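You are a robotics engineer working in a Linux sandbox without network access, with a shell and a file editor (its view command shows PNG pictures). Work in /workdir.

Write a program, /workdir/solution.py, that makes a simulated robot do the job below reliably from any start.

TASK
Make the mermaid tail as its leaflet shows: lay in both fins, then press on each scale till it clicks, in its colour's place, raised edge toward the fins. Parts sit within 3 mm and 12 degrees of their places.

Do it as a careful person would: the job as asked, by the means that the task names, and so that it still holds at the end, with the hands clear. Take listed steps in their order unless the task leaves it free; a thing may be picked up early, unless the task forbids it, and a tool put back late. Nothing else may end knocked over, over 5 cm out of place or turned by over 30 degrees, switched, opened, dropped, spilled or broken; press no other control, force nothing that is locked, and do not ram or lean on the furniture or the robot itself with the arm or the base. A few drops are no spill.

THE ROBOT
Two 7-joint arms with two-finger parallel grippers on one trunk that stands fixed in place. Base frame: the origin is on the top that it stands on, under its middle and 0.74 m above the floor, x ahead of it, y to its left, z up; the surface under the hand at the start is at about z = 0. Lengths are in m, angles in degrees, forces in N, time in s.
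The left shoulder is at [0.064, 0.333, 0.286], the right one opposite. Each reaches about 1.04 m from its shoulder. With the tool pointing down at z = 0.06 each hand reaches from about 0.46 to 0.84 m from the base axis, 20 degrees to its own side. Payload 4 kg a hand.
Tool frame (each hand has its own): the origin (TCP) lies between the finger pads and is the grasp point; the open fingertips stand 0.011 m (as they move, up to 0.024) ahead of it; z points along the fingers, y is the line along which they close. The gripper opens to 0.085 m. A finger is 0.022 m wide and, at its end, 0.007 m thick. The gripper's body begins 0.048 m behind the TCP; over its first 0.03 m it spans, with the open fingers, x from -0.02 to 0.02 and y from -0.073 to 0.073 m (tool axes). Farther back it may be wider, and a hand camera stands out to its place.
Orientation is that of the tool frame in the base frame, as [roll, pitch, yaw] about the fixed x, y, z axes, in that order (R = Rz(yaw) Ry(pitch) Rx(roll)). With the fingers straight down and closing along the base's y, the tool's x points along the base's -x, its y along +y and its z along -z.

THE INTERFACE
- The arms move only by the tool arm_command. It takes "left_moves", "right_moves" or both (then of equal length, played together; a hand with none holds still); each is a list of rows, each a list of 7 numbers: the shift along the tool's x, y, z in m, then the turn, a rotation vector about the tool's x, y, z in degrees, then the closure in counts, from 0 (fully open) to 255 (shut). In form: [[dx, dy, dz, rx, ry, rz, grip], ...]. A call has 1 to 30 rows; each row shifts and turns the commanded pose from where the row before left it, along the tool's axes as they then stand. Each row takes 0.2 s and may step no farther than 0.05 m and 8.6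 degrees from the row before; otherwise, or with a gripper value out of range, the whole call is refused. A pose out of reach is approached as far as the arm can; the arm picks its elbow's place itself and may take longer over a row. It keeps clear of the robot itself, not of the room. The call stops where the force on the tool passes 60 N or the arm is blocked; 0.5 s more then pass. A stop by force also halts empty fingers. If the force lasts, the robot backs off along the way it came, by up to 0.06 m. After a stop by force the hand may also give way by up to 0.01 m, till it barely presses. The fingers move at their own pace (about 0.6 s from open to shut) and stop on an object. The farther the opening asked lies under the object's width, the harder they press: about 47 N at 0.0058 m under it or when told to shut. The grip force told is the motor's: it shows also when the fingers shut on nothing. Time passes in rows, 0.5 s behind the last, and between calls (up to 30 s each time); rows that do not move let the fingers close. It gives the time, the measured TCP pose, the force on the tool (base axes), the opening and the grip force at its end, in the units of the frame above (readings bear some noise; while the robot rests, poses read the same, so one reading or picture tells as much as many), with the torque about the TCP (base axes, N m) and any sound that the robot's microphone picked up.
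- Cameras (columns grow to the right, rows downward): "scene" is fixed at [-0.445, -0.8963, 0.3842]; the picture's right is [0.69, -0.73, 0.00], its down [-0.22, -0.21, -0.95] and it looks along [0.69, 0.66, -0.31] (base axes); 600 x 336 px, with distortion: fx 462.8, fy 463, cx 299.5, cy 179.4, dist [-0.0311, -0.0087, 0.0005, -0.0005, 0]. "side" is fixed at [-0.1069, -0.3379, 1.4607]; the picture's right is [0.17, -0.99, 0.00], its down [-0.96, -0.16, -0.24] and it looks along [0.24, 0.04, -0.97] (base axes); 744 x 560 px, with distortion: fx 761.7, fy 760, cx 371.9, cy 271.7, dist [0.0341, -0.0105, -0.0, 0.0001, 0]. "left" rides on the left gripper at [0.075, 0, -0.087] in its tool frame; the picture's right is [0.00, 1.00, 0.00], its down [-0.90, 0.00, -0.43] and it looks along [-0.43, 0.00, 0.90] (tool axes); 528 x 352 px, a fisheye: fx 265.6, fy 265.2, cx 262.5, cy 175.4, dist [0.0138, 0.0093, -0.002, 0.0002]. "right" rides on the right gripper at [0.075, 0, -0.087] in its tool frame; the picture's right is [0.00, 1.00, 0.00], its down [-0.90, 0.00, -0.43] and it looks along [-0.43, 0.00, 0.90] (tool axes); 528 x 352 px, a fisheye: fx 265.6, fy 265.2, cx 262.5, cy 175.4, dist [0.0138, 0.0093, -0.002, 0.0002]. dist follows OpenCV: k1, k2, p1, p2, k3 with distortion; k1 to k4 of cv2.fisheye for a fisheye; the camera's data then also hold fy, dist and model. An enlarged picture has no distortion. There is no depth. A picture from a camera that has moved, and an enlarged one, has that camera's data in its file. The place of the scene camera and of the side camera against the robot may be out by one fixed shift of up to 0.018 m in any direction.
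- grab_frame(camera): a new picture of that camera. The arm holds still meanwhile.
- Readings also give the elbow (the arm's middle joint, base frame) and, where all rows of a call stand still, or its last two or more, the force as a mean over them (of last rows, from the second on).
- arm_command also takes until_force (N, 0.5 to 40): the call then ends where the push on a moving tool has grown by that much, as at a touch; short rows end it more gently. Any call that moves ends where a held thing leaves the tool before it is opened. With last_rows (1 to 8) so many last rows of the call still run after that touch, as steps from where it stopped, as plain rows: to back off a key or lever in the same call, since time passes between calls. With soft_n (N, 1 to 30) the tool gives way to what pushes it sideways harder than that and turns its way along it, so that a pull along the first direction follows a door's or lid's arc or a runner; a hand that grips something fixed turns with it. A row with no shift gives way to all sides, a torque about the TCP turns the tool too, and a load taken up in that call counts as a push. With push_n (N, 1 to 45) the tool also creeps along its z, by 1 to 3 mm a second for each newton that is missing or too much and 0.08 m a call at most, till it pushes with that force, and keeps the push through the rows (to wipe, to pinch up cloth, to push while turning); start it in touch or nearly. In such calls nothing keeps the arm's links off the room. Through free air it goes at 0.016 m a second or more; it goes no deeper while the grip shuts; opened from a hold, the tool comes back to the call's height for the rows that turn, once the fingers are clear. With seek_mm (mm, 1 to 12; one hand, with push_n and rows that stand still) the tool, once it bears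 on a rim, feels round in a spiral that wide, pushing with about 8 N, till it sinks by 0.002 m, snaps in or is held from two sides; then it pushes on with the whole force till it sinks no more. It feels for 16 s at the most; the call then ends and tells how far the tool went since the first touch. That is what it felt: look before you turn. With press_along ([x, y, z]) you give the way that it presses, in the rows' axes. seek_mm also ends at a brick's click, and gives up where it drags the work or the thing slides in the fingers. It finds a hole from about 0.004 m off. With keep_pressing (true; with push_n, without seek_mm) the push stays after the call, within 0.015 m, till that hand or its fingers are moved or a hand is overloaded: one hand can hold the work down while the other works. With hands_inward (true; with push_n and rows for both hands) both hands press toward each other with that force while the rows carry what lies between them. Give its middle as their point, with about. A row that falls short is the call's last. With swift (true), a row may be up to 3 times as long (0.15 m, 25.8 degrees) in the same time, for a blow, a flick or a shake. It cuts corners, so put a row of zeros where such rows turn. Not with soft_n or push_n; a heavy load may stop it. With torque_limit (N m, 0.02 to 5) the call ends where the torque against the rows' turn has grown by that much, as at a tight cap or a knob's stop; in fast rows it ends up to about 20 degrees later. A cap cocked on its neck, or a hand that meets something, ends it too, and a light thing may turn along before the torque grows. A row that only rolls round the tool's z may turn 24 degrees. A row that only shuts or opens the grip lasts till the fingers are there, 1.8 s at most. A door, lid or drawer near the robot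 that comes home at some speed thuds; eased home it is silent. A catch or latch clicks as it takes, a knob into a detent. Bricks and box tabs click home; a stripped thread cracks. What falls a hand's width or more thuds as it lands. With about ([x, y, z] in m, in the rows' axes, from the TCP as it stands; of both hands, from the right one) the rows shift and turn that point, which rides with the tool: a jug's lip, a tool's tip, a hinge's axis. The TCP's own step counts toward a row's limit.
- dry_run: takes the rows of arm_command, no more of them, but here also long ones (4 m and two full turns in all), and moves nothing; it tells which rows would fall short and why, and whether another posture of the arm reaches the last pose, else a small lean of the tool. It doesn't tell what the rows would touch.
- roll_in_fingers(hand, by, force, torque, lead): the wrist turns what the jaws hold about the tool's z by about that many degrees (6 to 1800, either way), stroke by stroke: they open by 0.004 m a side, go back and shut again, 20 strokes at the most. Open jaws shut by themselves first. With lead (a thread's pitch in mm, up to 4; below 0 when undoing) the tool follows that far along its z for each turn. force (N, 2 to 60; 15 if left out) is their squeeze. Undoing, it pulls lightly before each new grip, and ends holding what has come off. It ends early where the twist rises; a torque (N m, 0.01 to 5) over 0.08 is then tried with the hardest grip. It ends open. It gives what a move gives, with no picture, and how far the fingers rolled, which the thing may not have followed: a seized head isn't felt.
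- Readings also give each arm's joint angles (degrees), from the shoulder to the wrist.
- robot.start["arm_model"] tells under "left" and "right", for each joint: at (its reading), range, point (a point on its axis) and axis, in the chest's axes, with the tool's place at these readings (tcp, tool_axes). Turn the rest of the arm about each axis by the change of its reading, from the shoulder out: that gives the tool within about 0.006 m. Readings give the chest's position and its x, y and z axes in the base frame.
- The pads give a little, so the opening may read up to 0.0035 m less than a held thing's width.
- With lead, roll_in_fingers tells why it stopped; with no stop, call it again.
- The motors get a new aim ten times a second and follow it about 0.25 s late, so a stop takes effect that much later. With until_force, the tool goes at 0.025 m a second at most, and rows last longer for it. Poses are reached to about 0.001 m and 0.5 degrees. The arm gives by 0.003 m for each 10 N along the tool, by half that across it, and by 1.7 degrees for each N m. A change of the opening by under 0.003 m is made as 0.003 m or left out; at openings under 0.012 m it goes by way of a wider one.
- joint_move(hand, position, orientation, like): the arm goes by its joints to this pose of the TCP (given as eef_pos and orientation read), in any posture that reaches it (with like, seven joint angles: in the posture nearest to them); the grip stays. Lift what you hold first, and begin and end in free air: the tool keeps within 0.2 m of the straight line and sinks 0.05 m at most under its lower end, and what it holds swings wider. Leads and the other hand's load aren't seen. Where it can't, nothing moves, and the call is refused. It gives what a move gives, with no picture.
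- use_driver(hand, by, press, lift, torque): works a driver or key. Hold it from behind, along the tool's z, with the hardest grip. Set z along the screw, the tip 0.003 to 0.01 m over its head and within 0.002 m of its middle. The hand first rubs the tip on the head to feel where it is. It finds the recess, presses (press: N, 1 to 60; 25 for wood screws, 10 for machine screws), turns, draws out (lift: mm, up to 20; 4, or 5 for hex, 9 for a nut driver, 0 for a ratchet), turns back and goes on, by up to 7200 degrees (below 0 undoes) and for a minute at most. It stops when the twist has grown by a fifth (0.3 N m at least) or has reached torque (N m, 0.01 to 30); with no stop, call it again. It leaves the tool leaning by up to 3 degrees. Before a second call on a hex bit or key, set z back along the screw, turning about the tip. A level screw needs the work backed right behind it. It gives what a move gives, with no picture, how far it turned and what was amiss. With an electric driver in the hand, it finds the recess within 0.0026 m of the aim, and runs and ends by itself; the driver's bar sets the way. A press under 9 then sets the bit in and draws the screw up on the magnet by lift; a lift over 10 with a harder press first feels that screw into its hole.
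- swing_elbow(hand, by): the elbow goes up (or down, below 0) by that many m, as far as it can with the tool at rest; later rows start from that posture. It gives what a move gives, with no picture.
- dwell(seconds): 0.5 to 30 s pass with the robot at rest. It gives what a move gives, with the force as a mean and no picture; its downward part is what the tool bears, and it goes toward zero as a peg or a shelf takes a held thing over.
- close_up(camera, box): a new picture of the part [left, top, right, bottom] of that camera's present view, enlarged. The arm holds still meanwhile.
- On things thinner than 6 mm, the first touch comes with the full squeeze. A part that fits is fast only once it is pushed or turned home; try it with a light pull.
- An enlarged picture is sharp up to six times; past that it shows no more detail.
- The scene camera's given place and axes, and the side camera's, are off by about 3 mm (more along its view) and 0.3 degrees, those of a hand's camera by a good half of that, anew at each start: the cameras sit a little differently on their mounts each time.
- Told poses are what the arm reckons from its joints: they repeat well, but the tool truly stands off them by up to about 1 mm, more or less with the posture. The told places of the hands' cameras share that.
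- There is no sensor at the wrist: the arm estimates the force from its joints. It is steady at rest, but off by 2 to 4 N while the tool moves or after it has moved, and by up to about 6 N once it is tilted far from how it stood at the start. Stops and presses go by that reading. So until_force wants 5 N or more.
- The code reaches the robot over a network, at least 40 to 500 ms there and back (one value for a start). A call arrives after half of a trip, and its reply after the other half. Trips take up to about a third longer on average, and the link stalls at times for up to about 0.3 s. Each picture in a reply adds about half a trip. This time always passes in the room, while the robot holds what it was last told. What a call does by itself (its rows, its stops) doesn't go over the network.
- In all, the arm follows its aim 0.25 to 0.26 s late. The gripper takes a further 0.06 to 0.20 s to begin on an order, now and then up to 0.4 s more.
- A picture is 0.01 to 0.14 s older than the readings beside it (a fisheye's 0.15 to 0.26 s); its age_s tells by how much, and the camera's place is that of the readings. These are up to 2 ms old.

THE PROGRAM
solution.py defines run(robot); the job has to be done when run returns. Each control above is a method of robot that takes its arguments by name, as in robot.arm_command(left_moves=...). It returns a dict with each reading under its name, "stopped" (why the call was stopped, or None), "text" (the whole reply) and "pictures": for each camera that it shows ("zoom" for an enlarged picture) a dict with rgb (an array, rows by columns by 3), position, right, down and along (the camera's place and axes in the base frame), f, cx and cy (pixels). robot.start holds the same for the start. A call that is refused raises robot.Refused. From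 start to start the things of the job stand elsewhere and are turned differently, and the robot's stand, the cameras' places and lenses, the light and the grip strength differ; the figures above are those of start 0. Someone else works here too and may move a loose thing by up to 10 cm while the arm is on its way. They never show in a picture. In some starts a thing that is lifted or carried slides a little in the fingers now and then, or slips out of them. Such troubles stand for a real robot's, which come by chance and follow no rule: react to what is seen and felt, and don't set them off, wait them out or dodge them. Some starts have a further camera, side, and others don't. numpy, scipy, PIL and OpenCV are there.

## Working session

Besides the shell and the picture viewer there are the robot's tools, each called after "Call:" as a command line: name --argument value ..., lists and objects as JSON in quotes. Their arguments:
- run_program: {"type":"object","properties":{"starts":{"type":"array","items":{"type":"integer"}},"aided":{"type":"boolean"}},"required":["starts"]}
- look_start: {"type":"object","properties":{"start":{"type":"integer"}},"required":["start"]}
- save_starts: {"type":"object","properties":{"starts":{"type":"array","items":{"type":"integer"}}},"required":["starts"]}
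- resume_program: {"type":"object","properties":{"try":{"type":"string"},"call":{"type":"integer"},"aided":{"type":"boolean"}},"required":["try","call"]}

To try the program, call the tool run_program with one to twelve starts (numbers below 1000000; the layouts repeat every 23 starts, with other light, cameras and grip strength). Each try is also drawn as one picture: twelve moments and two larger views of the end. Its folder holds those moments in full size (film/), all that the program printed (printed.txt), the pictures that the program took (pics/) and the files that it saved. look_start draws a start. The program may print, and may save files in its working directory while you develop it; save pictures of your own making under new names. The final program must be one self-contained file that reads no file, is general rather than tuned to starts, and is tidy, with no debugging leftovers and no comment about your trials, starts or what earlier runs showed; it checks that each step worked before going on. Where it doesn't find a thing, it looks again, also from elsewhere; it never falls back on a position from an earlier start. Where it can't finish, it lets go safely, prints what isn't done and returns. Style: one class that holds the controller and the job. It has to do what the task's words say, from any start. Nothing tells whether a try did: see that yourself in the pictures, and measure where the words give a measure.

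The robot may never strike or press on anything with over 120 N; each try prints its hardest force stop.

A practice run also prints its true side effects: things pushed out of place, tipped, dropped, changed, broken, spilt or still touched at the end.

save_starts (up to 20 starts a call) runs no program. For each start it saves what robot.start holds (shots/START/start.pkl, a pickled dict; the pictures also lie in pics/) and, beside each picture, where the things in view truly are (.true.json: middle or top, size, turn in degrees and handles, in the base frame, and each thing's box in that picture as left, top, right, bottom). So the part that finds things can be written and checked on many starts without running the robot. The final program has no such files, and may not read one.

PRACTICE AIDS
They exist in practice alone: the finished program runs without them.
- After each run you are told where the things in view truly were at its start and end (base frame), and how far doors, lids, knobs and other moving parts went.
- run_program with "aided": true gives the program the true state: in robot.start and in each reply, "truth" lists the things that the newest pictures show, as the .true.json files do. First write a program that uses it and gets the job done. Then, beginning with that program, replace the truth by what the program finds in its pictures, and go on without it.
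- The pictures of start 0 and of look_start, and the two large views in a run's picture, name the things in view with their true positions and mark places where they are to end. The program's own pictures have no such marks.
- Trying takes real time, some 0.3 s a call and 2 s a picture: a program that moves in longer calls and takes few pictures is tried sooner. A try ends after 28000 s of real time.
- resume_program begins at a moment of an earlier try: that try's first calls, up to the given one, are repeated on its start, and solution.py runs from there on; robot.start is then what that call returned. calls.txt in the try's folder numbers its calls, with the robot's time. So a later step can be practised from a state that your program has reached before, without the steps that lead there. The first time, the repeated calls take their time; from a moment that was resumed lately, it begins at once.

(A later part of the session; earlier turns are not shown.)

```bash
cd /workdir; cat src/5_job.py
```

```text
# -------------------------------------------------------------------------------------- The job

OPEN = 0.085
ROOM = 0.01  # how much wider than a part the fingers open
LEAST_GAP = 0.0015
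RELAY_COST = 400
STRAY = ("pink", "purple", "pale", "other")


class MermaidTail:
    """Drives both arms, keeps track of what lies where, and fills the form's places in turn."""

    def __init__(self, robot):
        self.robot, self.state = robot, robot.start
        chest = np.array(self.state["chest position"])
        self.arms = {hand: arm_geometry(self.state["arm_model"][hand], chest) for hand in HANDS}
        self.lens = {hand: self.state["pictures"][hand] for hand in HANDS}
        self.raised = dict.fromkeys(HANDS, 0.0)  # how much higher than told each hand truly stands
        self.mount = {}
        for hand, lens in self.lens.items():
            axes = Rotation.from_matrix(np.c_[lens["right"], lens["down"], lens["along"]]).as_matrix()
            self.mount[hand] = inv(self.tool(hand)) @ pose(axes, lens["position"])
        self.aim = {hand: self.tool(hand) for hand in HANDS}
        self.opening = dict.fromkeys(HANDS, OPEN)
        self.grey, self.parked, self.clicked = {}, set(), False
        self.form, self.boards, self.leaflet = None, [], shift(0.5)
        self.stray = np.zeros(CELLS.shape[:2], int)  # 1 + index into STRAY where something unexplained shows
        self.loose, self.laid, self.held = [], [], None
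        self.mishaps, self.rested = [], []  # hands and tool poses of failed attempts; points where parts were set aside
        self.top = np.zeros(CELLS.shape[:2], bool)
        self.workspace = None  # the outline of the area in which things were found to lie

    # ------------------------------------------------------------------------------ Moving

    def tool(self, hand):
        axes = Rotation.from_euler("xyz", self.state[hand + "_orientation"], degrees=True).as_matrix()
        return pose(axes, self.raised[hand] * UP + self.state[hand + "_eef_pos"])

    def joints(self, hand):
        return np.array(self.state[hand + "_joint angles"])

    def call(self, control, **arguments):
        """Runs a control and listens for a click. Tells whether it ran to its end."""
        self.state = control(**arguments)
        sounds = [line for line in self.state["text"].splitlines() if line.startswith("heard")]
        self.clicked |= any("snap" in line or "click" in line for line in sounds)
        return not self.state["stopped"]

    def move(self, hand, *legs, **options):
        """Moves straight through the legs, each a pose and a row length. Tells whether it got to the end."""
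        closure = round(np.clip((0.0852 - self.opening[hand]) / 0.000334, 0, 255))
        rows = []
        for goal, step in legs:
            change = inv(self.aim[hand]) @ goal
            spin = Rotation.from_matrix(change[:3, :3]).as_rotvec()
            count = int(max(length(origin(change)) / step, np.degrees(length(spin)) / 6)) + 1
            for axes in Rotation.from_rotvec(np.outer(np.arange(count) / count, spin)).as_matrix():
                rows.append(np.r_[origin(change) @ axes / count, np.degrees(spin / count)].tolist() + [closure])
            self.aim[hand] = goal
        for first in range(0, len(rows), 30):
            if not self.call(self.robot.arm_command, **{hand + "_moves": rows[first:first + 30]}, **options):
                self.aim[hand] = self.tool(hand)
                return False
        return True

    def set_opening(self, hand, width):
        if width != self.opening[hand]:
            self.opening[hand] = width
            self.move(hand, (self.aim[hand], 1))

    def back_off(self, hand, lift=0.0):
        """Lifts the hand straight up by so much, then draws it back along the fingers."""
        start = self.aim[hand]
        return self.move(hand, (shift(z=lift) @ start, 0.005), (backed_off(start), 0.015))

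    def landmarks(self, hand):
        """The tall obstacles for a hand."""
        other = HANDS[hand == "left"]
        return np.r_[POLE, placed_balls(self.leaflet, LEAFLET.solid), arm_balls(self.arms[other], self.joints(other)),
                     arm_balls(self.arms[hand], self.joints(hand))[:12]]

    def route(self, hand, goal, refused):
        """Postures that lead to the goal clear of everything and by none of the refused legs; None if there are none.

        Where the direct way is barred, the arm swings toward the front or draws in, at either end.
        """
        arm, start = self.arms[hand], self.joints(hand)
        drawn_in = postures(arm, shift(arm.shoulder[0] + 0.33, arm.shoulder[1], 0.24) @ DOWN)[0]

        def detours(joints):
            swung = joints[0] - np.clip(joints[0], -25, 25)
            return [[], [np.r_[joints[0], drawn_in[1:6], joints[6]]], [np.r_[swung, joints[1:]]],
                    [np.r_[swung, drawn_in[1:6], joints[6]]]]

        obstacles = self.landmarks(hand)
        for stops in sorted((first + last + [goal] for first in detours(start) for last in detours(goal)), key=len):
            legs = np.array(list(zip([start] + stops, stops)))
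            if any((np.abs(legs - leg).max((1, 2)) < 8).any() for leg in refused):
                continue
            tools = forward(arm, np.concatenate([np.linspace(a, b, int(np.abs(b - a).max() / 4) + 2) for a, b in legs]))[2]
            gaps, heights = clearance(tools, self.opening[hand], obstacles), tools[:, 2, 3]
            if (gaps.min() > min(0.03 if self.held else 0.02, *(0.8 * gaps[[0, -1]]))
                    and heights.min() > min(TRAVEL_HEIGHT, heights[0]) - 0.012):
                return stops
        return None

    def travel(self, hand, goal):
        """Goes by the joints to a posture, by other routes where the robot refuses. Tells whether it got there."""
        self.parked.discard(hand)
        refused = []
        while len(refused) < 4 and (stops := self.route(hand, goal, refused)):
            for joints in stops:
                T = forward(self.arms[hand], joints)[2]
                position = origin(T) - self.raised[hand] * UP
                orientation = Rotation.from_matrix(T[:3, :3]).as_euler("xyz", degrees=True)
                try:
                    arrived = self.call(self.robot.joint_move, hand=hand, position=position.tolist(),
                                        orientation=orientation.tolist(), like=joints.tolist())
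                except self.robot.Refused:
                    refused.append(np.array([self.joints(hand), joints]))
                    break
                self.aim[hand] = T if arrived else self.tool(hand)
                if not arrived or joints is goal:
                    return arrived
        if self.aim[hand][2, 3] < 0.18:  # the next way is more easily found from higher up
            self.move(hand, (shift(z=0.04) @ self.aim[hand], 0.02))
        return False

    def park(self, hand):
        """Takes a hand out of the way, high up and to its own side."""
        arm = self.arms[hand]
        for bearing in (65, 50, 80):
            T = shift(*arm.shoulder[:2]) @ turn("z", bearing * np.sign(arm.shoulder[1])) @ shift(0.38, 0, 0.33) @ DOWN
            if hand in self.parked or self.travel(hand, np.r_[postures(arm, T)[0, :6], self.joints(hand)[6]]):
                self.parked.add(hand)
                return

    def make_way_for(self, hand):
        self.park(HANDS[hand == "left"])

    # ----------------------------------------------------------------------------- Looking

    def snap(self, hand, point, radius):
        """An enlarged picture of what lies within the radius of a point, with the robot masked out."""
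        self.call(self.robot.dwell, seconds=0.5)
        lens, tool = self.lens[hand], self.tool(hand)
        camera = tool @ self.mount[hand]
        ahead = place(inv(camera), point)[0]
        size, half = np.array(lens["rgb"].shape[1::-1]), lens["f"] * min(np.arctan(radius / length(ahead)), 0.62)
        middle = [lens["cx"], lens["cy"]] + unit(ahead[:2]) * lens["f"] * np.radians(angle_between(ahead, UP))
        middle = np.clip(middle, half, size - half)
        picture = self.robot.close_up(camera=hand, box=np.r_[middle - half, middle + half].tolist())["pictures"]["zoom"]
        view = Record(rgb=picture["rgb"], f=picture["f"], centre=np.array([picture["cx"], picture["cy"]]), hand=hand,
                      tool=tool, camera=camera, distance=length(ahead), hidden=np.zeros(picture["rgb"].shape[:2], np.uint8))
        for corners in box_corners(hand_boxes(self.state[hand + "_width"])[:4]):
            for side in (1, -1):
                hide(view, place(tool, corners * [1, side, 1]), 3)
        ring = place(turn("z", np.arange(0, 360, 30)), np.array([[1.0, 0, 0]]))[:, 0] @ camera[:3, :3].T
        arms = [arm_balls(self.arms[name], self.joints(name))[:30 if name == hand else None] for name in HANDS]
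        for *centre, reach in np.concatenate([POLE, *arms]):
            hide(view, centre + ring * reach * 1.1)
        if hand in self.grey:
            classify(view, self.grey[hand])
        return view

    def look(self, hand, point, distance, radius, slant=25, away_from=(), across=()):
        """Takes the camera to a clear view of a point, and the picture; None if there is no such view.

        It is best `slant` off the vertical, from another side than the places in `away_from`, with the
        picture's rows square to the directions in `across`.
        """
        self.make_way_for(hand)
        arm, obstacles = self.arms[hand], self.landmarks(hand)
        around, off = every(np.arange(0, 360, 30), [0, 12, 25, 38])
        eyes = shift(*point) @ turn("z", around) @ turn("y", off) @ shift(z=distance)
        sight = place(eyes, np.outer(np.linspace(-0.9, 0, 10), distance * UP))
        free = (length(sight[:, :, None] - obstacles[:, :3]) - obstacles[:, 3]).min((1, 2))
        cost = 3 * np.abs(off - slant) + 4000 * np.maximum(0.035 - free, 0)
        for other in away_from:
            cost += 4 * np.maximum(48 - angle_between(origin(eyes) - point, other - point), 0)
        cameras = eyes[:, None] @ turn("z", np.arange(0, 360, 30)) @ DOWN @ turn("x", -12 if radius < 0.15 else -5)
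        cost = cost[:, None] + sum(70 * np.abs(cameras[..., :3, 0] @ direction) for direction in across)
        tools = cameras @ inv(self.mount[hand])
        joints = postures(arm, tools)
        cost = cost[..., None] + strain(arm, joints) + 0.15 * np.nan_to_num(np.abs(joints - self.joints(hand)).max(-1))
        refusals = 0
        for i in zip(*np.unravel_index(np.argsort(cost, None)[:min(np.isfinite(cost).sum(), 600)], cost.shape)):
            if tools[i[:2]][2, 3] > TRAVEL_HEIGHT and clearance(tools[i[:2]], OPEN, obstacles) > 0.03:
                if self.travel(hand, joints[i]):
                    return self.snap(hand, point, radius)
                refusals += 1
                if refusals > 5:
                    break
        return None

    @staticmethod
    def hand_near(point):
        return HANDS[int(point[1] < 0)]

    def survey(self, x):
        """Pictures of the whole table from above, taken along a line this far ahead."""
        views = []
        for hand in sorted(HANDS, key=lambda name: name in self.parked):
            self.set_opening(hand, OPEN)
            spots = [np.array([x, y * np.sign(self.arms[hand].shoulder[1]), 0]) for y in (0.1, 0.32, 0.54, 0.74)]
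            taken = [(self.look(hand, spot, 0.43, 1, slant=0, across=[np.array([0, 1, 0])]), spot) for spot in spots]
            taken = [(view, spot) for view, spot in taken if view]
            if not taken:
                raise RuntimeError(f"the {hand} hand cannot get above the table")
            if hand not in self.grey:
                self.grey[hand] = table_grey(taken[:2])
                for view, _ in taken:
                    classify(view, self.grey[hand])
            views += [view for view, _ in taken]
        return views

    def find_fixtures(self, views):
        """Finds the leaflet, the table's top, the boards and the form. Tells whether the form was there."""
        leaflet = locate_leaflet(views)
        if leaflet is not None:
            self.leaflet = leaflet
            for view in views:
                hide(view, place(leaflet, LEAFLET.hull), 5)
        self.top |= table_top(views)
        wood, self.boards = from_above(views, "wood") * self.top, []
        while (board := locate(BOARD, "wood", views, wood, range(0, 90, 4))) is not None:
            self.boards.append(board)
            wood[apart(CELLS, origin(board)) < 0.12] = 0
        return self.find_form(views)

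    def find_form(self, views):
        teal = from_above(views, "teal")
        if self.laid:
            teal += sum(from_above(views, colour) for colour in STRAY[:3])
        form = locate(FORM, "teal", views, teal, range(0, 360, 4))
        if form is not None:
            self.form = form
        return form is not None

    def calibrate_height(self, hand):
        """Finds the hand's true height by resting the shut fingertips on the form, within a fin's ring."""
        rings = self.form @ np.array([spot.foot for spot in FORM.places[:2]])
        tools = np.r_[rings, rings @ turn("z", 180)] @ DOWN @ shift(z=-fingertip(0))
        cost, joints = approaches(self.arms[hand], tools)
        self.make_way_for(hand)
        for i in np.argsort(cost)[:np.isfinite(cost).sum()]:
            tool = tools[i]
            if clearance(tool, 0, self.obstacles(hand, origin(tool))) > LEAST_GAP and self.travel(hand, joints[i]):
                self.set_opening(hand, 0)
                gently = self.move(hand, (shift(z=0.008) @ tool, 0.015), (shift(z=-0.004) @ tool, 0.002), until_force=25)
                self.call(self.robot.dwell, seconds=0.5)
                error = tool[2, 3] - self.tool(hand)[2, 3]
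                self.back_off(hand, 0.012)
                self.set_opening(hand, OPEN)
                if gently and abs(error) < 0.003:
                    self.raised[hand] += error
                    self.arms[hand].shoulder[2] += error
                    self.aim[hand] = shift(z=error) @ self.aim[hand]
                    return

    def calibrate_camera(self, hand):
        """Finds the hand camera's true mount from four views of the form."""
        for _ in range(3):
            views = []
            for distance in (0.33, 0.26, 0.33, 0.26):
                view = self.look(hand, origin(self.form), distance, 0.2, away_from=[origin(v.camera) for v in views],
                                 across=[v.camera[:3, 0] for v in views[-1:]])
                views += [view] if view else []
            if len(views) > 1 and (result := calibrate(views, self.form, self.mount[hand])):
                self.form, self.mount[hand] = result
                return
            self.find_form(views[-2:] or self.survey(0.33))

    def goal(self, spot):
        """The pose of a part that is in its place."""
        return self.form @ spot.foot @ SHAPES[spot.kind].rest
< truncated lines 277-537 >
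...d = None
        return self.held is not None

    def pick(self, plan):
        """Looks at the part once more from above and takes it. Tells whether it is in the fingers."""
        hand, part = plan.hand, plan.part
        centre, planned = origin(part.pose), part.pose @ plan.grasp
        self.make_way_for(hand)
        self.set_opening(hand, plan.width + ROOM)
        first = self.look(hand, centre, 0.25, 0.1, away_from=[origin(backed_off(planned) @ self.mount[hand])])
        if not first or not self.travel(hand, plan.joints):
            self.mishaps.append((hand, planned))
            return False
        self.take_stock([self.snap(hand, centre, 0.085), first], centre, 0.06)
        part = next((other for other in self.loose if same_place(other, part)), None)
        if part is None:
            self.mishaps.append((hand, planned))
            if self.missing():
                self.search_near(hand, centre)
            return False
        tool = part.pose @ plan.grasp
        if (angle_between(tool[:3, :3].T, planned[:3, :3].T).max() > 10
                or self.gap(tool, plan.width, self.obstacles(hand, centre, part)) < plan.least_gap - 0.001):
            return False
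        self.move(hand, (tool @ shift(z=-0.025), 0.02))
        self.move(hand, (tool, 0.002), until_force=8)
        if length(origin(self.tool(hand)) - origin(tool)) < 0.003:
            self.set_opening(hand, plan.width - 0.012)
            if abs(self.state[hand + "_width"] - plan.width) < 0.003:
                plan.grasp = plan.first_grasp = plan.grasp @ shift(z=(inv(tool) @ self.tool(hand))[2, 3])
                self.held, plan.part = plan, part
                self.forget(part)
                self.back_off(hand, 0.012)
                return True
            self.set_opening(hand, plan.width + ROOM)
        self.mishaps.append((hand, tool))
        self.back_off(hand)
        self.check_on(hand, centre)
        return False

    def measure_hold(self):
        """Corrects the grasp to how the part really sits in the fingers, if that can be made out."""
        held, kind, tip = self.held, self.held.part.kind, fingertip(self.held.width)
        expected = self.tool(held.hand) @ inv(held.grasp)
        facing = unit(origin(held.grasp @ self.mount[held.hand]))[2]
        if abs(facing) < 0.35:  # the camera sees it edge on
            return
        view = self.snap(held.hand, origin(expected), length(SHAPES[kind].outline).max() + 0.012)
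        if kind == "white":  # in the hand's shadow, white looks like the table
            view.likely["pale"] = np.maximum(view.likely["pale"], view.likely["white"] + 0.7 * view.likely["table"])
        # A part turns about the closing line; the pads mostly square up a fin's sides and a scale's straight end.
        lengthwise = abs(held.grasp[0, 1]) > 0.99
        tight = [1e-6, 0.1, 0.03] if kind == "fin" else [0.1, 1e-6, 1e-6] if lengthwise else [0.05, 0.1, 0.05]
        z, pitch = every([0, 0.002], [0, -6, 6])
        rocked = expected @ shift(z=z) @ turn("y", pitch)
        x, z, lean = every([0, -0.006, 0.006], [0, 0.004], [0, -20, 20, -40, 40])
        slid = view.tool @ shift(x, 0, z + tip) @ turn("y", lean) @ shift(z=-tip) @ inv(held.grasp)
        for poses, turns, enough in ((rocked[:1], tight, 0.88), (rocked, [0.1] * 3, 0.65), (slid, [0.1] * 3, 0.7)):
            poses, scores = judge(kind, poses, [view], [0.004, 0.003, 0.002, 0.001, 0.001], [0.003] * 3 + turns)
            if scores[0] > enough:
                # One picture tells the distance poorly, so only a clear drop is believed.
                normal, ray = expected[:3, 2] * np.sign(facing), origin(view.camera) - origin(poses[0])
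                rise = (origin(poses[0]) - origin(expected)) @ normal
                doubt = rise if rise > -0.004 else -0.001
                held.grasp = inv(shift(*(-ray * doubt / (ray @ normal))) @ poses[0]) @ view.tool
                return

    def follow_form(self, view, reaches=(0.003, 0.002, 0.0015), spread=0.0005):
        """Refines the form's pose in a view. Tells whether the view showed it where it was thought to be."""
        view = Record(**{**vars(view), "hidden": view.hidden.copy()})
        held = [Record(kind=self.held.part.kind, pose=view.tool @ inv(self.held.grasp))] if self.held else []
        for part in self.laid_parts() + self.loose + held:
            hide(view, hull_points(SHAPES[part.kind], part.pose), 3)
        result = fit(FORM, self.form[None], [view], "teal", reaches, [spread, spread, 1e-5, 1e-5, 1e-5, 8 * spread])
        if result.support[0] > 0.6:
            self.form = result.poses[0]
        return result.support[0] > 0.6

    def refind_form(self, hand):
        """Finds the form anew in a picture of all of it."""
        if view := self.look(hand, origin(self.form), 0.42, 1, slant=0):
            self.find_form([view])
            self.follow_form(view, (0.008, 0.005, 0.003, 0.003), 0.005)

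    def hover(self, goal):
        """Carries the part above a pose. Tells whether it is there and still held."""
        held = self.held
        cost, joints = approaches(self.arms[held.hand], (goal @ held.grasp)[None])
        arrived = np.isfinite(cost[0]) and self.travel(held.hand, joints[0])
        self.call(self.robot.dwell, seconds=0.5)
        return self.holding() and arrived

    def lower(self, goal):
        """Brings the part straight down to a pose. Gives how far above it the part stopped."""
        hand = self.held.hand
        tool = goal @ self.held.grasp
        if self.aim[hand][2, 3] > tool[2, 3] + 0.02:
            self.move(hand, (shift(z=0.018) @ tool, 0.015), (shift(z=0.009) @ tool, 0.004), until_force=8)
        else:
            self.move(hand, (shift(z=0.004) @ self.aim[hand], 0.004), (shift(z=0.009) @ tool, 0.004))
        if self.holding():
            self.move(hand, (shift(z=-0.001) @ tool, 0.001), until_force=7)
        return self.tool(hand)[2, 3] - tool[2, 3]

    def seat(self, goal):
        """Lowers the part at the goal, then at spots around it, until it sinks in. Tells whether it did."""
        held, shape = self.held, SHAPES[self.held.part.kind]
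        around = place(turn("z", [90, 270, 0, 180, 45, 225, 135, 315]), np.array([[0.0017, 0, 0]]))[:, 0]
        for offset in [np.zeros(3), *(around @ self.form[:3, :3].T)]:
            for tolerance in (0.0012, 0.002):
                height = self.lower(shift(*offset[:2]) @ goal)
                if not self.holding() or height > shape.perched + 0.003:
                    return False
                if height < shape.seated + tolerance:
                    return True
                if height > shape.perched - 0.0008:
                    break
                offset = origin(self.tool(held.hand)) - origin(goal @ held.grasp)  # the way in has guided it there
        return False

    def let_go(self, goal):
        """Opens the fingers, draws back and looks how the part lies."""
        held, self.held = self.held, None
        self.set_opening(held.hand, held.width + ROOM)
        self.back_off(held.hand)
        self.loose.append(Record(kind=held.part.kind, pose=goal, score=0))
        on_form = self.on_form(origin(goal))
        view = self.snap(held.hand, origin(goal), 1 if on_form else 0.1)
        if on_form and not self.follow_form(view):
            self.refind_form(held.hand)
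        self.check_on(held.hand, origin(goal), 0.04 if on_form else 0.065, view)

    def put_in(self, spot):
        """Sets the held part into its place. Tells whether it was left there."""
        held = self.held
        self.clicked = False
        for attempt in range(3):
            if attempt:
                self.refind_form(held.hand)
            if not self.hover(self.goal(spot)):
                return False
            if not self.follow_form(self.snap(held.hand, origin(self.goal(spot)), 1)):
                continue
            self.measure_hold()
            goal = self.goal(spot)
            tool = goal @ held.grasp
            if (angle_between(tool[:3, 2], self.tool(held.hand)[:3, 2]) > 15
                    or self.gap(tool, held.width, self.obstacles(held.hand, origin(goal))) < -0.001):
                return False
            if self.seat(goal):
                self.let_go(goal)
                return True
            self.back_off(held.hand, 0.01)
            if not self.holding():
                break
        return False

    def set_aside(self):
        """Stands the held part on a free spot of the table, or else back where it was. Tells whether it was left there."""
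        held = self.held
        rests = self.resting_places(SHAPES[held.part.kind], held.placing)
        for attempt in range(5):
            if attempt < 4 and (rest := self.choose_rest(held.hand, held.grasp, held.width, rests, held.part)):
                goal = rest.pose
            else:
                goal, held.grasp = held.part.pose, held.first_grasp
            if self.hover(goal):
                self.measure_hold()
                self.lower(goal)
                if self.holding():
                    self.rested.append(origin(goal))
                    self.let_go(goal)
                    return True
                self.back_off(held.hand)
            if not self.holding():
                return False
            rests.cost[apart(origin(rests.spots), origin(goal)) < 0.01] = np.inf
        raise RuntimeError("there is no place to put a part down")

    def deliver(self, plan, spot):
        """Takes the picked part to its place or else to a free spot, and looks for it if it is lost on the way."""
        if plan.direct and self.holding():
            if self.put_in(spot):
                return
            if self.holding():
                self.mishaps.append((plan.hand, self.goal(spot) @ plan.first_grasp))
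        if not (self.holding() and self.set_aside()):
            self.search_near(plan.hand, origin(self.tool(plan.hand)))

    def press(self, spot):
        """Presses a scale that sits on its peg with the shut fingertips. Tells whether it clicked."""
        closing, lean = every([0, 90, 180, 270], [0, -12, 12, -25, 25])
        top = self.form @ spot.foot @ pose(SCALE.rest[:3, :3], 0.017 * UP)
        tools = top @ turn("z", closing - 90) @ DOWN @ turn("y", lean) @ shift(0.011 * np.sign(lean), 0, -fingertip(0))
        options = []
        for hand in HANDS:
            cost, joints = approaches(self.arms[hand], tools)
            cost = cost + 8 * np.abs(lean) + 10 * (closing % 180 > 0) + 25 * (hand in self.parked)
            obstacles = self.obstacles(hand, origin(top), self.part_in(spot))
            options += [(cost[i] + 0.05 * np.abs(joints[i] - self.joints(hand)).max(), hand, tools[i], joints[i])
                        for i in np.flatnonzero(np.isfinite(cost)) if clearance(tools[i], 0, obstacles) > 0.001]
        for _, hand, tool, joints in sorted(options, key=lambda option: option[0])[:4]:
            self.make_way_for(hand)
            if self.travel(hand, joints):
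                self.set_opening(hand, 0)
                self.move(hand, (shift(z=0.008) @ tool, 0.02))
                idle = self.state[hand + "_ft_force"][2]
                for _ in range(12):
                    force = self.state[hand + "_ft_force"][2] - idle
                    deeper = shift(z=-np.clip((53 - force) / 4000, 0.001, 0.006)) @ self.aim[hand]
                    if self.clicked or force > 51 or not self.move(hand, (deeper, 0.002)):
                        break
                self.move(hand, (shift(z=0.012) @ tool, 0.006), (backed_off(tool), 0.02))
                return self.clicked
        return False

    # ---------------------------------------------------------------------------- The work

    def part_in(self, spot):
        """The loose part that lies properly in a place, if any."""
        for part in self.loose:
            off = inv(self.form @ spot.foot) @ foot_of(part)
            if (part.kind == spot.kind and length(off[:2, 3]) < 0.0025 and abs(heading(off)) < 8
                    and off[2, 3] < (0.003 if spot.kind == "fin" else 0.0045)
                    and angle_between(off[:3, 2], UP) < (4 if spot.kind == "fin" else 9)):
                return part
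        return None

    def fill(self, spot):
        """Works on one place until its part is in."""
        searches, presses = iter((0.28, 0.4, 0.33)), 0
        for _ in range(25):
            if presses < 2 and (part := self.part_in(spot)):
                if spot.kind == "fin" or self.clicked or self.press(spot):
                    self.forget(part)
                    self.laid.append(spot)
                    self.clicked = False
                    return
                presses += 1
                self.check_on(self.hand_near(origin(part.pose)), origin(part.pose))
                continue
            presses = 0
            if plan := self.next_move(spot):
                if self.pick(plan):
                    self.deliver(plan, spot)
            elif x := next(searches, None):
                self.search_everywhere(x)
                self.explore()
            else:
                break
        raise RuntimeError(f"the {spot.name} could not be put in")

    def check_fins(self):
        """The fins only lie in their rings: looks at each again, and lays it anew if it has left its place."""
        for spot in FORM.places[:2]:
            goal = self.goal(spot)
            self.laid = [done for done in self.laid if done is not spot]
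            self.loose.append(Record(kind=spot.kind, pose=goal, score=0))
            self.check_on(self.hand_near(origin(goal)), origin(goal), 0.04)
            self.fill(spot)

    def work(self):
        if not any(self.search_everywhere(x) for x in (0.33, 0.27, 0.4)):
            raise RuntimeError("the form is not in sight")
        for hand in sorted(HANDS, key=lambda name: name in self.parked):
            self.calibrate_height(hand)
            self.calibrate_camera(hand)
        self.explore()
        things = [placed_balls(self.form, FORM.solid), *(placed_balls(board, BOARD.solid) for board in self.boards),
                  *map(solid_of, self.loose)]
        self.workspace = cv2.convexHull(np.concatenate(things)[:, :2].astype(np.float32))
        for spots in (FORM.places[:2], FORM.places[2:]):
            for spot in spots:
                self.fill(spot)
            self.check_fins()

    def run(self):
        try:
            self.work()
        except (RuntimeError, self.robot.Refused) as reason:
            print(f"Stopped: {reason}. Not done:", ", ".join(spot.name for spot in self.empty_places()))
        if self.holding():
            hand = self.held.hand
            self.move(hand, (shift(z=-self.aim[hand][2, 3]) @ self.aim[hand], 0.005), until_force=7)
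            self.set_opening(hand, self.held.width + ROOM)
            self.back_off(hand)
        for hand in HANDS:
            self.park(hand)


def run(robot):
    MermaidTail(robot).run()
```

```bash
cd /workdir; sed -n 276,540p src/5_job.py
```

```text
        return self.form @ spot.foot @ SHAPES[spot.kind].rest

    def laid_parts(self):
        return [Record(kind=spot.kind, pose=self.goal(spot)) for spot in self.laid]

    def chart(self, views, centre, radius):
        """Notes the coloured patches within the radius that no known part explains."""
        for view in views:
            hide(view, place(self.leaflet, LEAFLET.hull), 5)
            margin = int(0.004 * view.f / view.distance)
            for part in self.loose + self.laid_parts():
                for colour in {COLOURS[part.kind], "pale"}:
                    paint(view, view.likely[colour], hull_points(SHAPES[part.kind], part.pose), 0, margin)
        likely = np.array([np.full(self.stray.shape, 0.45)] + [from_above(views, colour) for colour in STRAY])
        cells = np.isfinite(shows(views, "table", CELLS)).any(0) & (apart(CELLS, centre) < radius)
        self.stray[cells] = (likely.argmax(0) * (self.top & (CELLS[..., 0] < self.leaflet[0, 3] + 0.13)))[cells]

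    def take_stock(self, views, centre, radius):
        """Brings the list of loose parts up to date within the radius."""
        for view in views:
            hide(view, place(self.leaflet, LEAFLET.hull), 3)
        near = [part for part in self.loose if apart(origin(part.pose), centre) < radius + 0.02]
        found = find_parts(views, centre, radius, near, self.laid_parts())
        for part in near:
            colour = shows(views, COLOURS[part.kind], place(part.pose, inner_points(SHAPES[part.kind]))[None])
            in_sight = np.isfinite(colour).mean()
            if in_sight > (0.4 if mean_seen(colour, None) < 0.3 else 0.9) or apart(origin(part.pose), centre) < 0.03:
                self.forget(part)
        self.loose = [part for part in self.loose if not any(same_place(part, new, 0.018) for new in found)]
        for part in found:
            self.loose.append(self.settled(part))
            for point in solid_of(part)[::8]:
                self.stray[apart(CELLS, point) < 0.012] = 0
        self.chart(views, centre, radius + 0.03)

    def forget(self, part):
        self.loose = [other for other in self.loose if other is not part]

    def on_form(self, point):
        return apart(placed_balls(self.form, FORM.solid), point).min() < 0.004

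    def settled(self, part):
        """The part, set exactly level and down if it is seen to stand on the table, a board or the form."""
        rest, wobble = (SHAPES[part.kind].rest, 4.5) if part.pose[2, 2] > 0 else (SCALE.overturned, 7)
        foot = part.pose @ inv(rest)
        on_board = any(apart(placed_balls(board, BOARD.solid), origin(foot)).min() < 0.004 for board in self.boards)
        height = FORM.top if self.on_form(origin(foot)) else BOARD.top if on_board else 0
        if abs(foot[2, 3] - height) < 0.003 and angle_between(foot[:3, 2], UP) < wobble:
            part.pose = shift(*origin(part.pose)[:2], height) @ turn("z", heading(foot)) @ rest
        return part

    def inspect(self, hand, point, radius=0.07, first=None):
        """Takes stock around a point from two sides; a view at hand serves as the first if it is steep enough."""
        if first is None or angle_between(origin(first.camera) - point, UP) > 55:
            first = self.look(hand, point, 0.25, radius + 0.035)
        second = first and self.look(hand, point, 0.25, radius + 0.035, away_from=[origin(first.camera)])
        if second:
            self.take_stock([first, second], point, radius)

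    def empty_places(self):
        return [spot for spot in FORM.places if not any(spot is done for done in self.laid)]

    def missing(self):
        """How many parts are not accounted for."""
        kinds = [spot.kind for spot in self.empty_places()]
        return sum(max(kinds.count(kind) - sum(part.kind == kind for part in self.loose), 0) for kind in SHAPES)

    def explore(self):
        """Inspects the unexplained patches: all plain ones, and faint ones while parts are missing."""
        visited = np.zeros(self.stray.shape, bool)
        for least in (0.75, 0.35):
            for hand in sorted(HANDS, key=lambda name: name in self.parked):
                side = CELLS[..., 1] * self.arms[hand].shoulder[1] >= 0
                while least > 0.5 or self.missing():
                    coloured = (self.stray > 0) & (self.stray < len(STRAY))
                    cover = cv2.GaussianBlur(coloured.astype(np.float32), (0, 0), 2) * (side & ~visited)
                    peaks = (cover > least) & (cover == ndimage.maximum_filter(cover, 9))
                    if not peaks.any():
                        break
                    point = CELLS[peaks][apart(CELLS[peaks], origin(self.tool(hand))).argmin()] + 0.003 * UP
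                    self.set_opening(hand, OPEN)
                    self.inspect(hand, point)
                    visited |= apart(CELLS, point) < 0.03

    def search_near(self, hand, point):
        """Looks for a part that is no longer where it was."""
        self.set_opening(hand, OPEN)
        point = point * [1, 1, 0]
        view = self.look(hand, point, 0.38, 1, slant=0)
        other = view and self.look(hand, point, 0.38, 1, slant=12, across=[view.camera[:3, 0]])
        if other:
            self.chart([view, other], point, 0.25)
            self.explore()

    def check_on(self, hand, point, radius=0.07, first=None):
        """Inspects the parts around a point, and searches farther if one has gone from there."""
        missing = self.missing()
        self.inspect(hand, point, radius, first)
        if self.missing() > missing:
            self.search_near(hand, point)

    def search_everywhere(self, x):
        views = self.survey(x)
        if not self.find_fixtures(views):
            return False
        self.loose = []
        self.chart(views, np.zeros(3), 2)
        return True

    # ---------------------------------------------------------------------------- Planning

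    def clutter(self, without=None):
        """Everything low on the table, as balls."""
        parts = [solid_of(part) for part in self.loose + self.laid_parts() if part is not without]
        patches = ndimage.binary_opening(self.stray > 0, np.ones((3, 3)))
        heights = np.where(self.stray[patches] == len(STRAY), 0.035, 0.02)
        return np.concatenate([placed_balls(self.form, FORM.solid), balls(np.c_[CELLS[patches][:, :2], heights], CELL),
                               *(placed_balls(board, BOARD.solid) for board in self.boards), *parts])

    def obstacles(self, hand, point, without=None):
        """What a hand that comes down at a point may meet; the other arm will be parked, its upper arm upright."""
        low = self.clutter(without)
        posts = [balls(np.linspace(arm.shoulder * [1, 1, 0], arm.shoulder + 0.25 * (name != hand) * UP, 20), ARM_RADIUS)
                 for name, arm in self.arms.items()]
        tall = np.concatenate([POLE, placed_balls(self.leaflet, LEAFLET.solid), *posts]) + [0, 0, 0, 0.003]
        return np.r_[low[apart(low, point) < 0.06], low[apart(low, point) < 0.15][::7], tall[apart(tall, point) < 0.35]]

    @staticmethod
    def gap(tool, width, obstacles):
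        """The least gap to the obstacles while the hand comes down, grips a part of this width and leaves."""
        gap = clearance(tool, width + ROOM, obstacles)
        if gap > 0:
            way = np.array([shift(z=0.015) @ tool, tool @ shift(z=-0.03), backed_off(tool)])
            gap = min(gap, clearance(tool, width, obstacles), *clearance(way, width + ROOM, obstacles))
        return gap

    def tightness(self, tool, width, obstacles, least_gap=LEAST_GAP):
        gap = self.gap(tool, width, obstacles)
        return 25000 * max(0.005 - gap, 0) if gap > least_gap else np.inf

    def placing_costs(self, spot, without=None):
        """For each hand, the cost of putting a part into its place with each grasp; the least tried come first."""
        grasps, goal = SHAPES[spot.kind].grasps, self.goal(spot)
        tools, costs, failures = goal @ grasps.tools, [], []
        for hand in HANDS:
            obstacles = self.obstacles(hand, origin(goal), without)
            cost = np.where(grasps.direct, approaches(self.arms[hand], tools)[0], np.inf)
            for i in np.flatnonzero(np.isfinite(cost)):
                cost[i] += self.tightness(tools[i], grasps.width[i], obstacles)
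            failed = [angle_between(tools[:, :3, 0], tool[:3, 0]) < 30 for name, tool in self.mishaps
                      if name == hand and apart(origin(tool), origin(goal)) < 0.025]
            costs.append(cost)
            failures.append(sum(failed, np.zeros(len(tools))))
        fewest = np.min(failures, where=np.isfinite(costs), initial=len(self.mishaps))
        return {hand: cost + 250 * (count - fewest) for hand, cost, count in zip(HANDS, costs, failures)}

    def resting_places(self, shape, onward):
        """Free spots on the table for a part, and the cost of taking it on from each with the `onward` costs."""
        clutter = np.r_[self.clutter()[::3], self.landmarks("left"), self.landmarks("right")]
        clutter = clutter[clutter[:, 2] < 0.12].astype(np.float32)
        points = np.array([point for point in CELLS[::5, ::5].reshape(-1, 3)
                           if cv2.pointPolygonTest(self.workspace, tuple(point[:2]), True) > -0.01])
        free = np.array([(apart(clutter, point) - clutter[:, 3]).min() for point in points]) - length(shape.outline).max()
        chosen = []
        for i in np.argsort(-free):
            if free[i] > 0.006 and len(chosen) < 50 and (apart(points[chosen], points[i]) > 0.045).all():
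                chosen.append(i)
        i, yaw = every(np.array(chosen, int), np.arange(0, 360, 30))
        spots = shift(points[i, 0], points[i, 1]) @ turn("z", yaw)
        cost = np.full(len(spots), np.inf)
        for hand in HANDS:
            total = onward[hand] + shape.grasps.cost
            for k in np.argsort(total)[:min(np.isfinite(total).sum(), 6)]:
                cost = np.minimum(cost, total[k] + approaches(self.arms[hand], spots @ shape.rest @ shape.grasps.tools[k])[0])
        posts = np.array([POLE[0, :3], *(arm.shoulder for arm in self.arms.values())])
        cramped = np.maximum(0.2 - apart(points[i, None], posts).min(1), 0)
        tried = sum(apart(points[i], point) < 0.05 for point in self.rested)
        return Record(spots=spots, cost=cost + 5000 * np.maximum(0.035 - free[i], 0) + 2000 * cramped + 60 * tried)

    def choose_rest(self, hand, grasp, width, rests, part, budget=np.inf):
        """The best pose in which a hand can put a part down, held by this grasp, and its stance's cost; or None."""
        for price, stance in SHAPES[part.kind].stances:
            tool = stance @ grasp
            if (price >= budget or angle_between(tool[:3, 2], -UP) > MOST_SLANT
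                    or self.gap(tool, width, NOTHING) < LEAST_GAP):
                continue
            tools = rests.spots @ tool
            cost = rests.cost + approaches(self.arms[hand], tools)[0] + 100 * apart(origin(tools), origin(part.pose))
            for i in np.argsort(cost)[:min(np.isfinite(cost).sum(), 12)]:
                if self.gap(tools[i], width, self.obstacles(hand, origin(tools[i]), part)) > LEAST_GAP:
                    return Record(pose=rests.spots[i] @ stance, cost=price)
        return None

    def plan(self, parts, placing, direct, least_gap=LEAST_GAP):
        """The easiest way to take one of the parts, to its place if `direct` allows, else to a resting place."""
        options, obstacles, rests, best = [], {}, None, Record(cost=np.inf)
        for n, part in enumerate(parts):
            grasps = SHAPES[part.kind].grasps
            tools = part.pose @ grasps.tools
            for hand in HANDS:
                cost, joints = approaches(self.arms[hand], tools)
                bother = sum(50 + 100 * (failed == hand) + 200 * np.abs(tools[:, :3, 1] @ tool[:3, 1]) ** 4
                             for failed, tool in self.mishaps if apart(origin(tool), origin(part.pose)) < 0.04)
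                onward = np.minimum(placing[hand], RELAY_COST) if direct else RELAY_COST
                cost = cost + grasps.cost + bother + onward + 150 * (1 - part.score) + 25 * (hand in self.parked)
                options += [(cost[i], n, hand, i, joints[i]) for i in np.flatnonzero(np.isfinite(cost))]
        for cost, n, hand, i, joints in sorted(options, key=lambda option: option[0]):
            if cost >= best.cost:
                break
            part, shape = parts[n], SHAPES[parts[n].kind]
            grasp, width = shape.grasps.tools[i], shape.grasps.width[i]
            if (n, hand) not in obstacles:
                obstacles[n, hand] = self.obstacles(hand, origin(part.pose), part)
            cost += self.tightness(part.pose @ grasp, width, obstacles[n, hand], least_gap)
            straight = direct and placing[hand][i] < RELAY_COST
            if cost < best.cost and not straight:
                rests = rests or self.resting_places(shape, placing)
                rest = self.choose_rest(hand, grasp, width, rests, part, best.cost - cost)
                cost += rest.cost if rest else np.inf
            if cost < best.cost:
                best = Record(cost=cost, part=part, hand=hand, grasp=grasp, width=width, joints=joints,
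                              direct=straight, placing=placing, least_gap=least_gap)
        return best if np.isfinite(best.cost) else None

    def uncovered(self, parts):
        return [part for part in parts if not any(covers(other, part) for other in self.loose)]

    def around(self, point):
        """The loose parts near enough to a point to hinder the fingers there, nearest first."""
        gaps = [apart(solid_of(part), point).min() for part in self.loose]
        return [self.loose[i] for i in np.argsort(gaps) if gaps[i] < 0.05]

    def next_move(self, spot):
        """What to take next for a place: a part for it, or else one that is in the way."""
        goal = self.goal(spot)
        wanted = [part for part in self.loose if part.kind == spot.kind]
        hindering = [part for part in self.loose if covers(Record(kind=spot.kind, pose=shift(z=0.05) @ goal), part)]
        if len(hindering) == 1 and hindering[0].kind == spot.kind:
            if plan := self.plan(hindering, self.placing_costs(spot, hindering[0]), True):
                return plan
        if not hindering:
            placing = self.placing_costs(spot)
            if plan := self.plan(self.uncovered(wanted), placing, True):
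                return plan
            if not np.isfinite(list(placing.values())).any():
                hindering = self.around(origin(goal))
        covering = [other for other in self.loose if any(covers(other, part) for part in hindering or wanted)]
        nearby = [other for part in hindering or wanted for other in self.around(origin(part.pose)) if other is not part]
        in_the_way = self.uncovered(hindering + covering + nearby) + hindering + covering
        for least_gap, parts in ((LEAST_GAP, in_the_way), (0, (hindering or self.uncovered(wanted)) + in_the_way)):
            for part in parts:
                any_grasp = np.where(SHAPES[part.kind].grasps.direct, 0, np.inf)
                if plan := self.plan([part], dict.fromkeys(HANDS, any_grasp), False, least_gap):
                    return plan
        return None

    # ---------------------------------------------------------------------------- Handling

    def holding(self):
        """Whether the fingers still hold the part."""
        if self.held and self.state[self.held.hand + "_width"] < self.held.width - 0.007:
            self.held = None
        return self.held is not None

    def pick(self, plan):
```

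```bash
cd /workdir; wc runs/040_start4616/log.txt; grep -E '== (plan|pick|hold|lower|lies|form |REFIND|SEARCH|press|calibrated|height)' runs/040_start4616/log.txt | cut -c1-220 | head -90
```

```text
  141  2315 13679 runs/040_start4616/log.txt
  501  == plan 0 call 268 fin 1 right fin[470.3 86.6 3.3 y94.0 t1.6]0.91 cost 55 direct True closing 90 lean 0 slant 2 0.4s
  541  == plan 1 call 289 fin 1 left fin[474.0 -187.0 0.0 y80.7 t0.0]0.83 cost 63 direct True closing -90 lean 0 slant 0 0.4s
  570  == plan 2 call 307 fin 1 left fin[469.5 88.9 4.2 y94.2 t2.3]0.97 cost 292 direct True closing -90 lean 0 slant 2 0.5s
  595  == plan 3 call 324 fin 1 right fin[477.5 -190.7 3.4 y84.5 t0.8]0.94 cost 324 direct True closing 90 lean 0 slant 1 0.4s
  648  == plan 4 call 351 fin 1 right fin[475.6 86.2 3.8 y95.9 t0.4]0.97 cost 646 direct True closing 90 lean 0 slant 0 0.4s
  689  == plan 5 call 373 fin 1 left fin[481.6 -188.8 0.0 y85.5 t0.0]0.75 cost 671 direct True closing -90 lean 0 slant 0 0.4s
  718  == plan 6 call 391 fin 1 left fin[476.7 86.1 3.5 y96.0 t1.2]0.88 cost 904 direct True closing -90 lean 0 slant 1 0.4s
  743  == plan 7 call 408 fin 1 right fin[490.1 -192.0 4.2 y86.9 t1.2]0.98 cost 913 direct True closing 90 lean 0 slant 1 0.4s
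  792  == plan 8 call 435 fin 1 right fin[494.4 -190.5 0.0 y87.6 t0.0]0.73 cost 1273 direct True closing 90 lean 0 slant 0 0.4s
  848  == plan 9 call 461 fin 2 left fin[483.6 86.2 3.7 y97.3 t0.5]0.97 cost 1323 direct True closing 90 lean 0 slant 1 0.3s
  879  == plan 10 call 479 fin 2 None 0.4s
 1067  == plan 11 call 597 fin 2 None 0.4s
 1226  == plan 12 call 707 fin 2 None 0.3s
 1459  == plan 13 call 866 fin 2 right fin[491.3 87.9 3.7 y99.8 t2.1]0.97 cost 2004 direct False closing 90 lean 8 slant 8 0.6s
 1508  == plan 14 call 893 fin 2 None 0.4s
```

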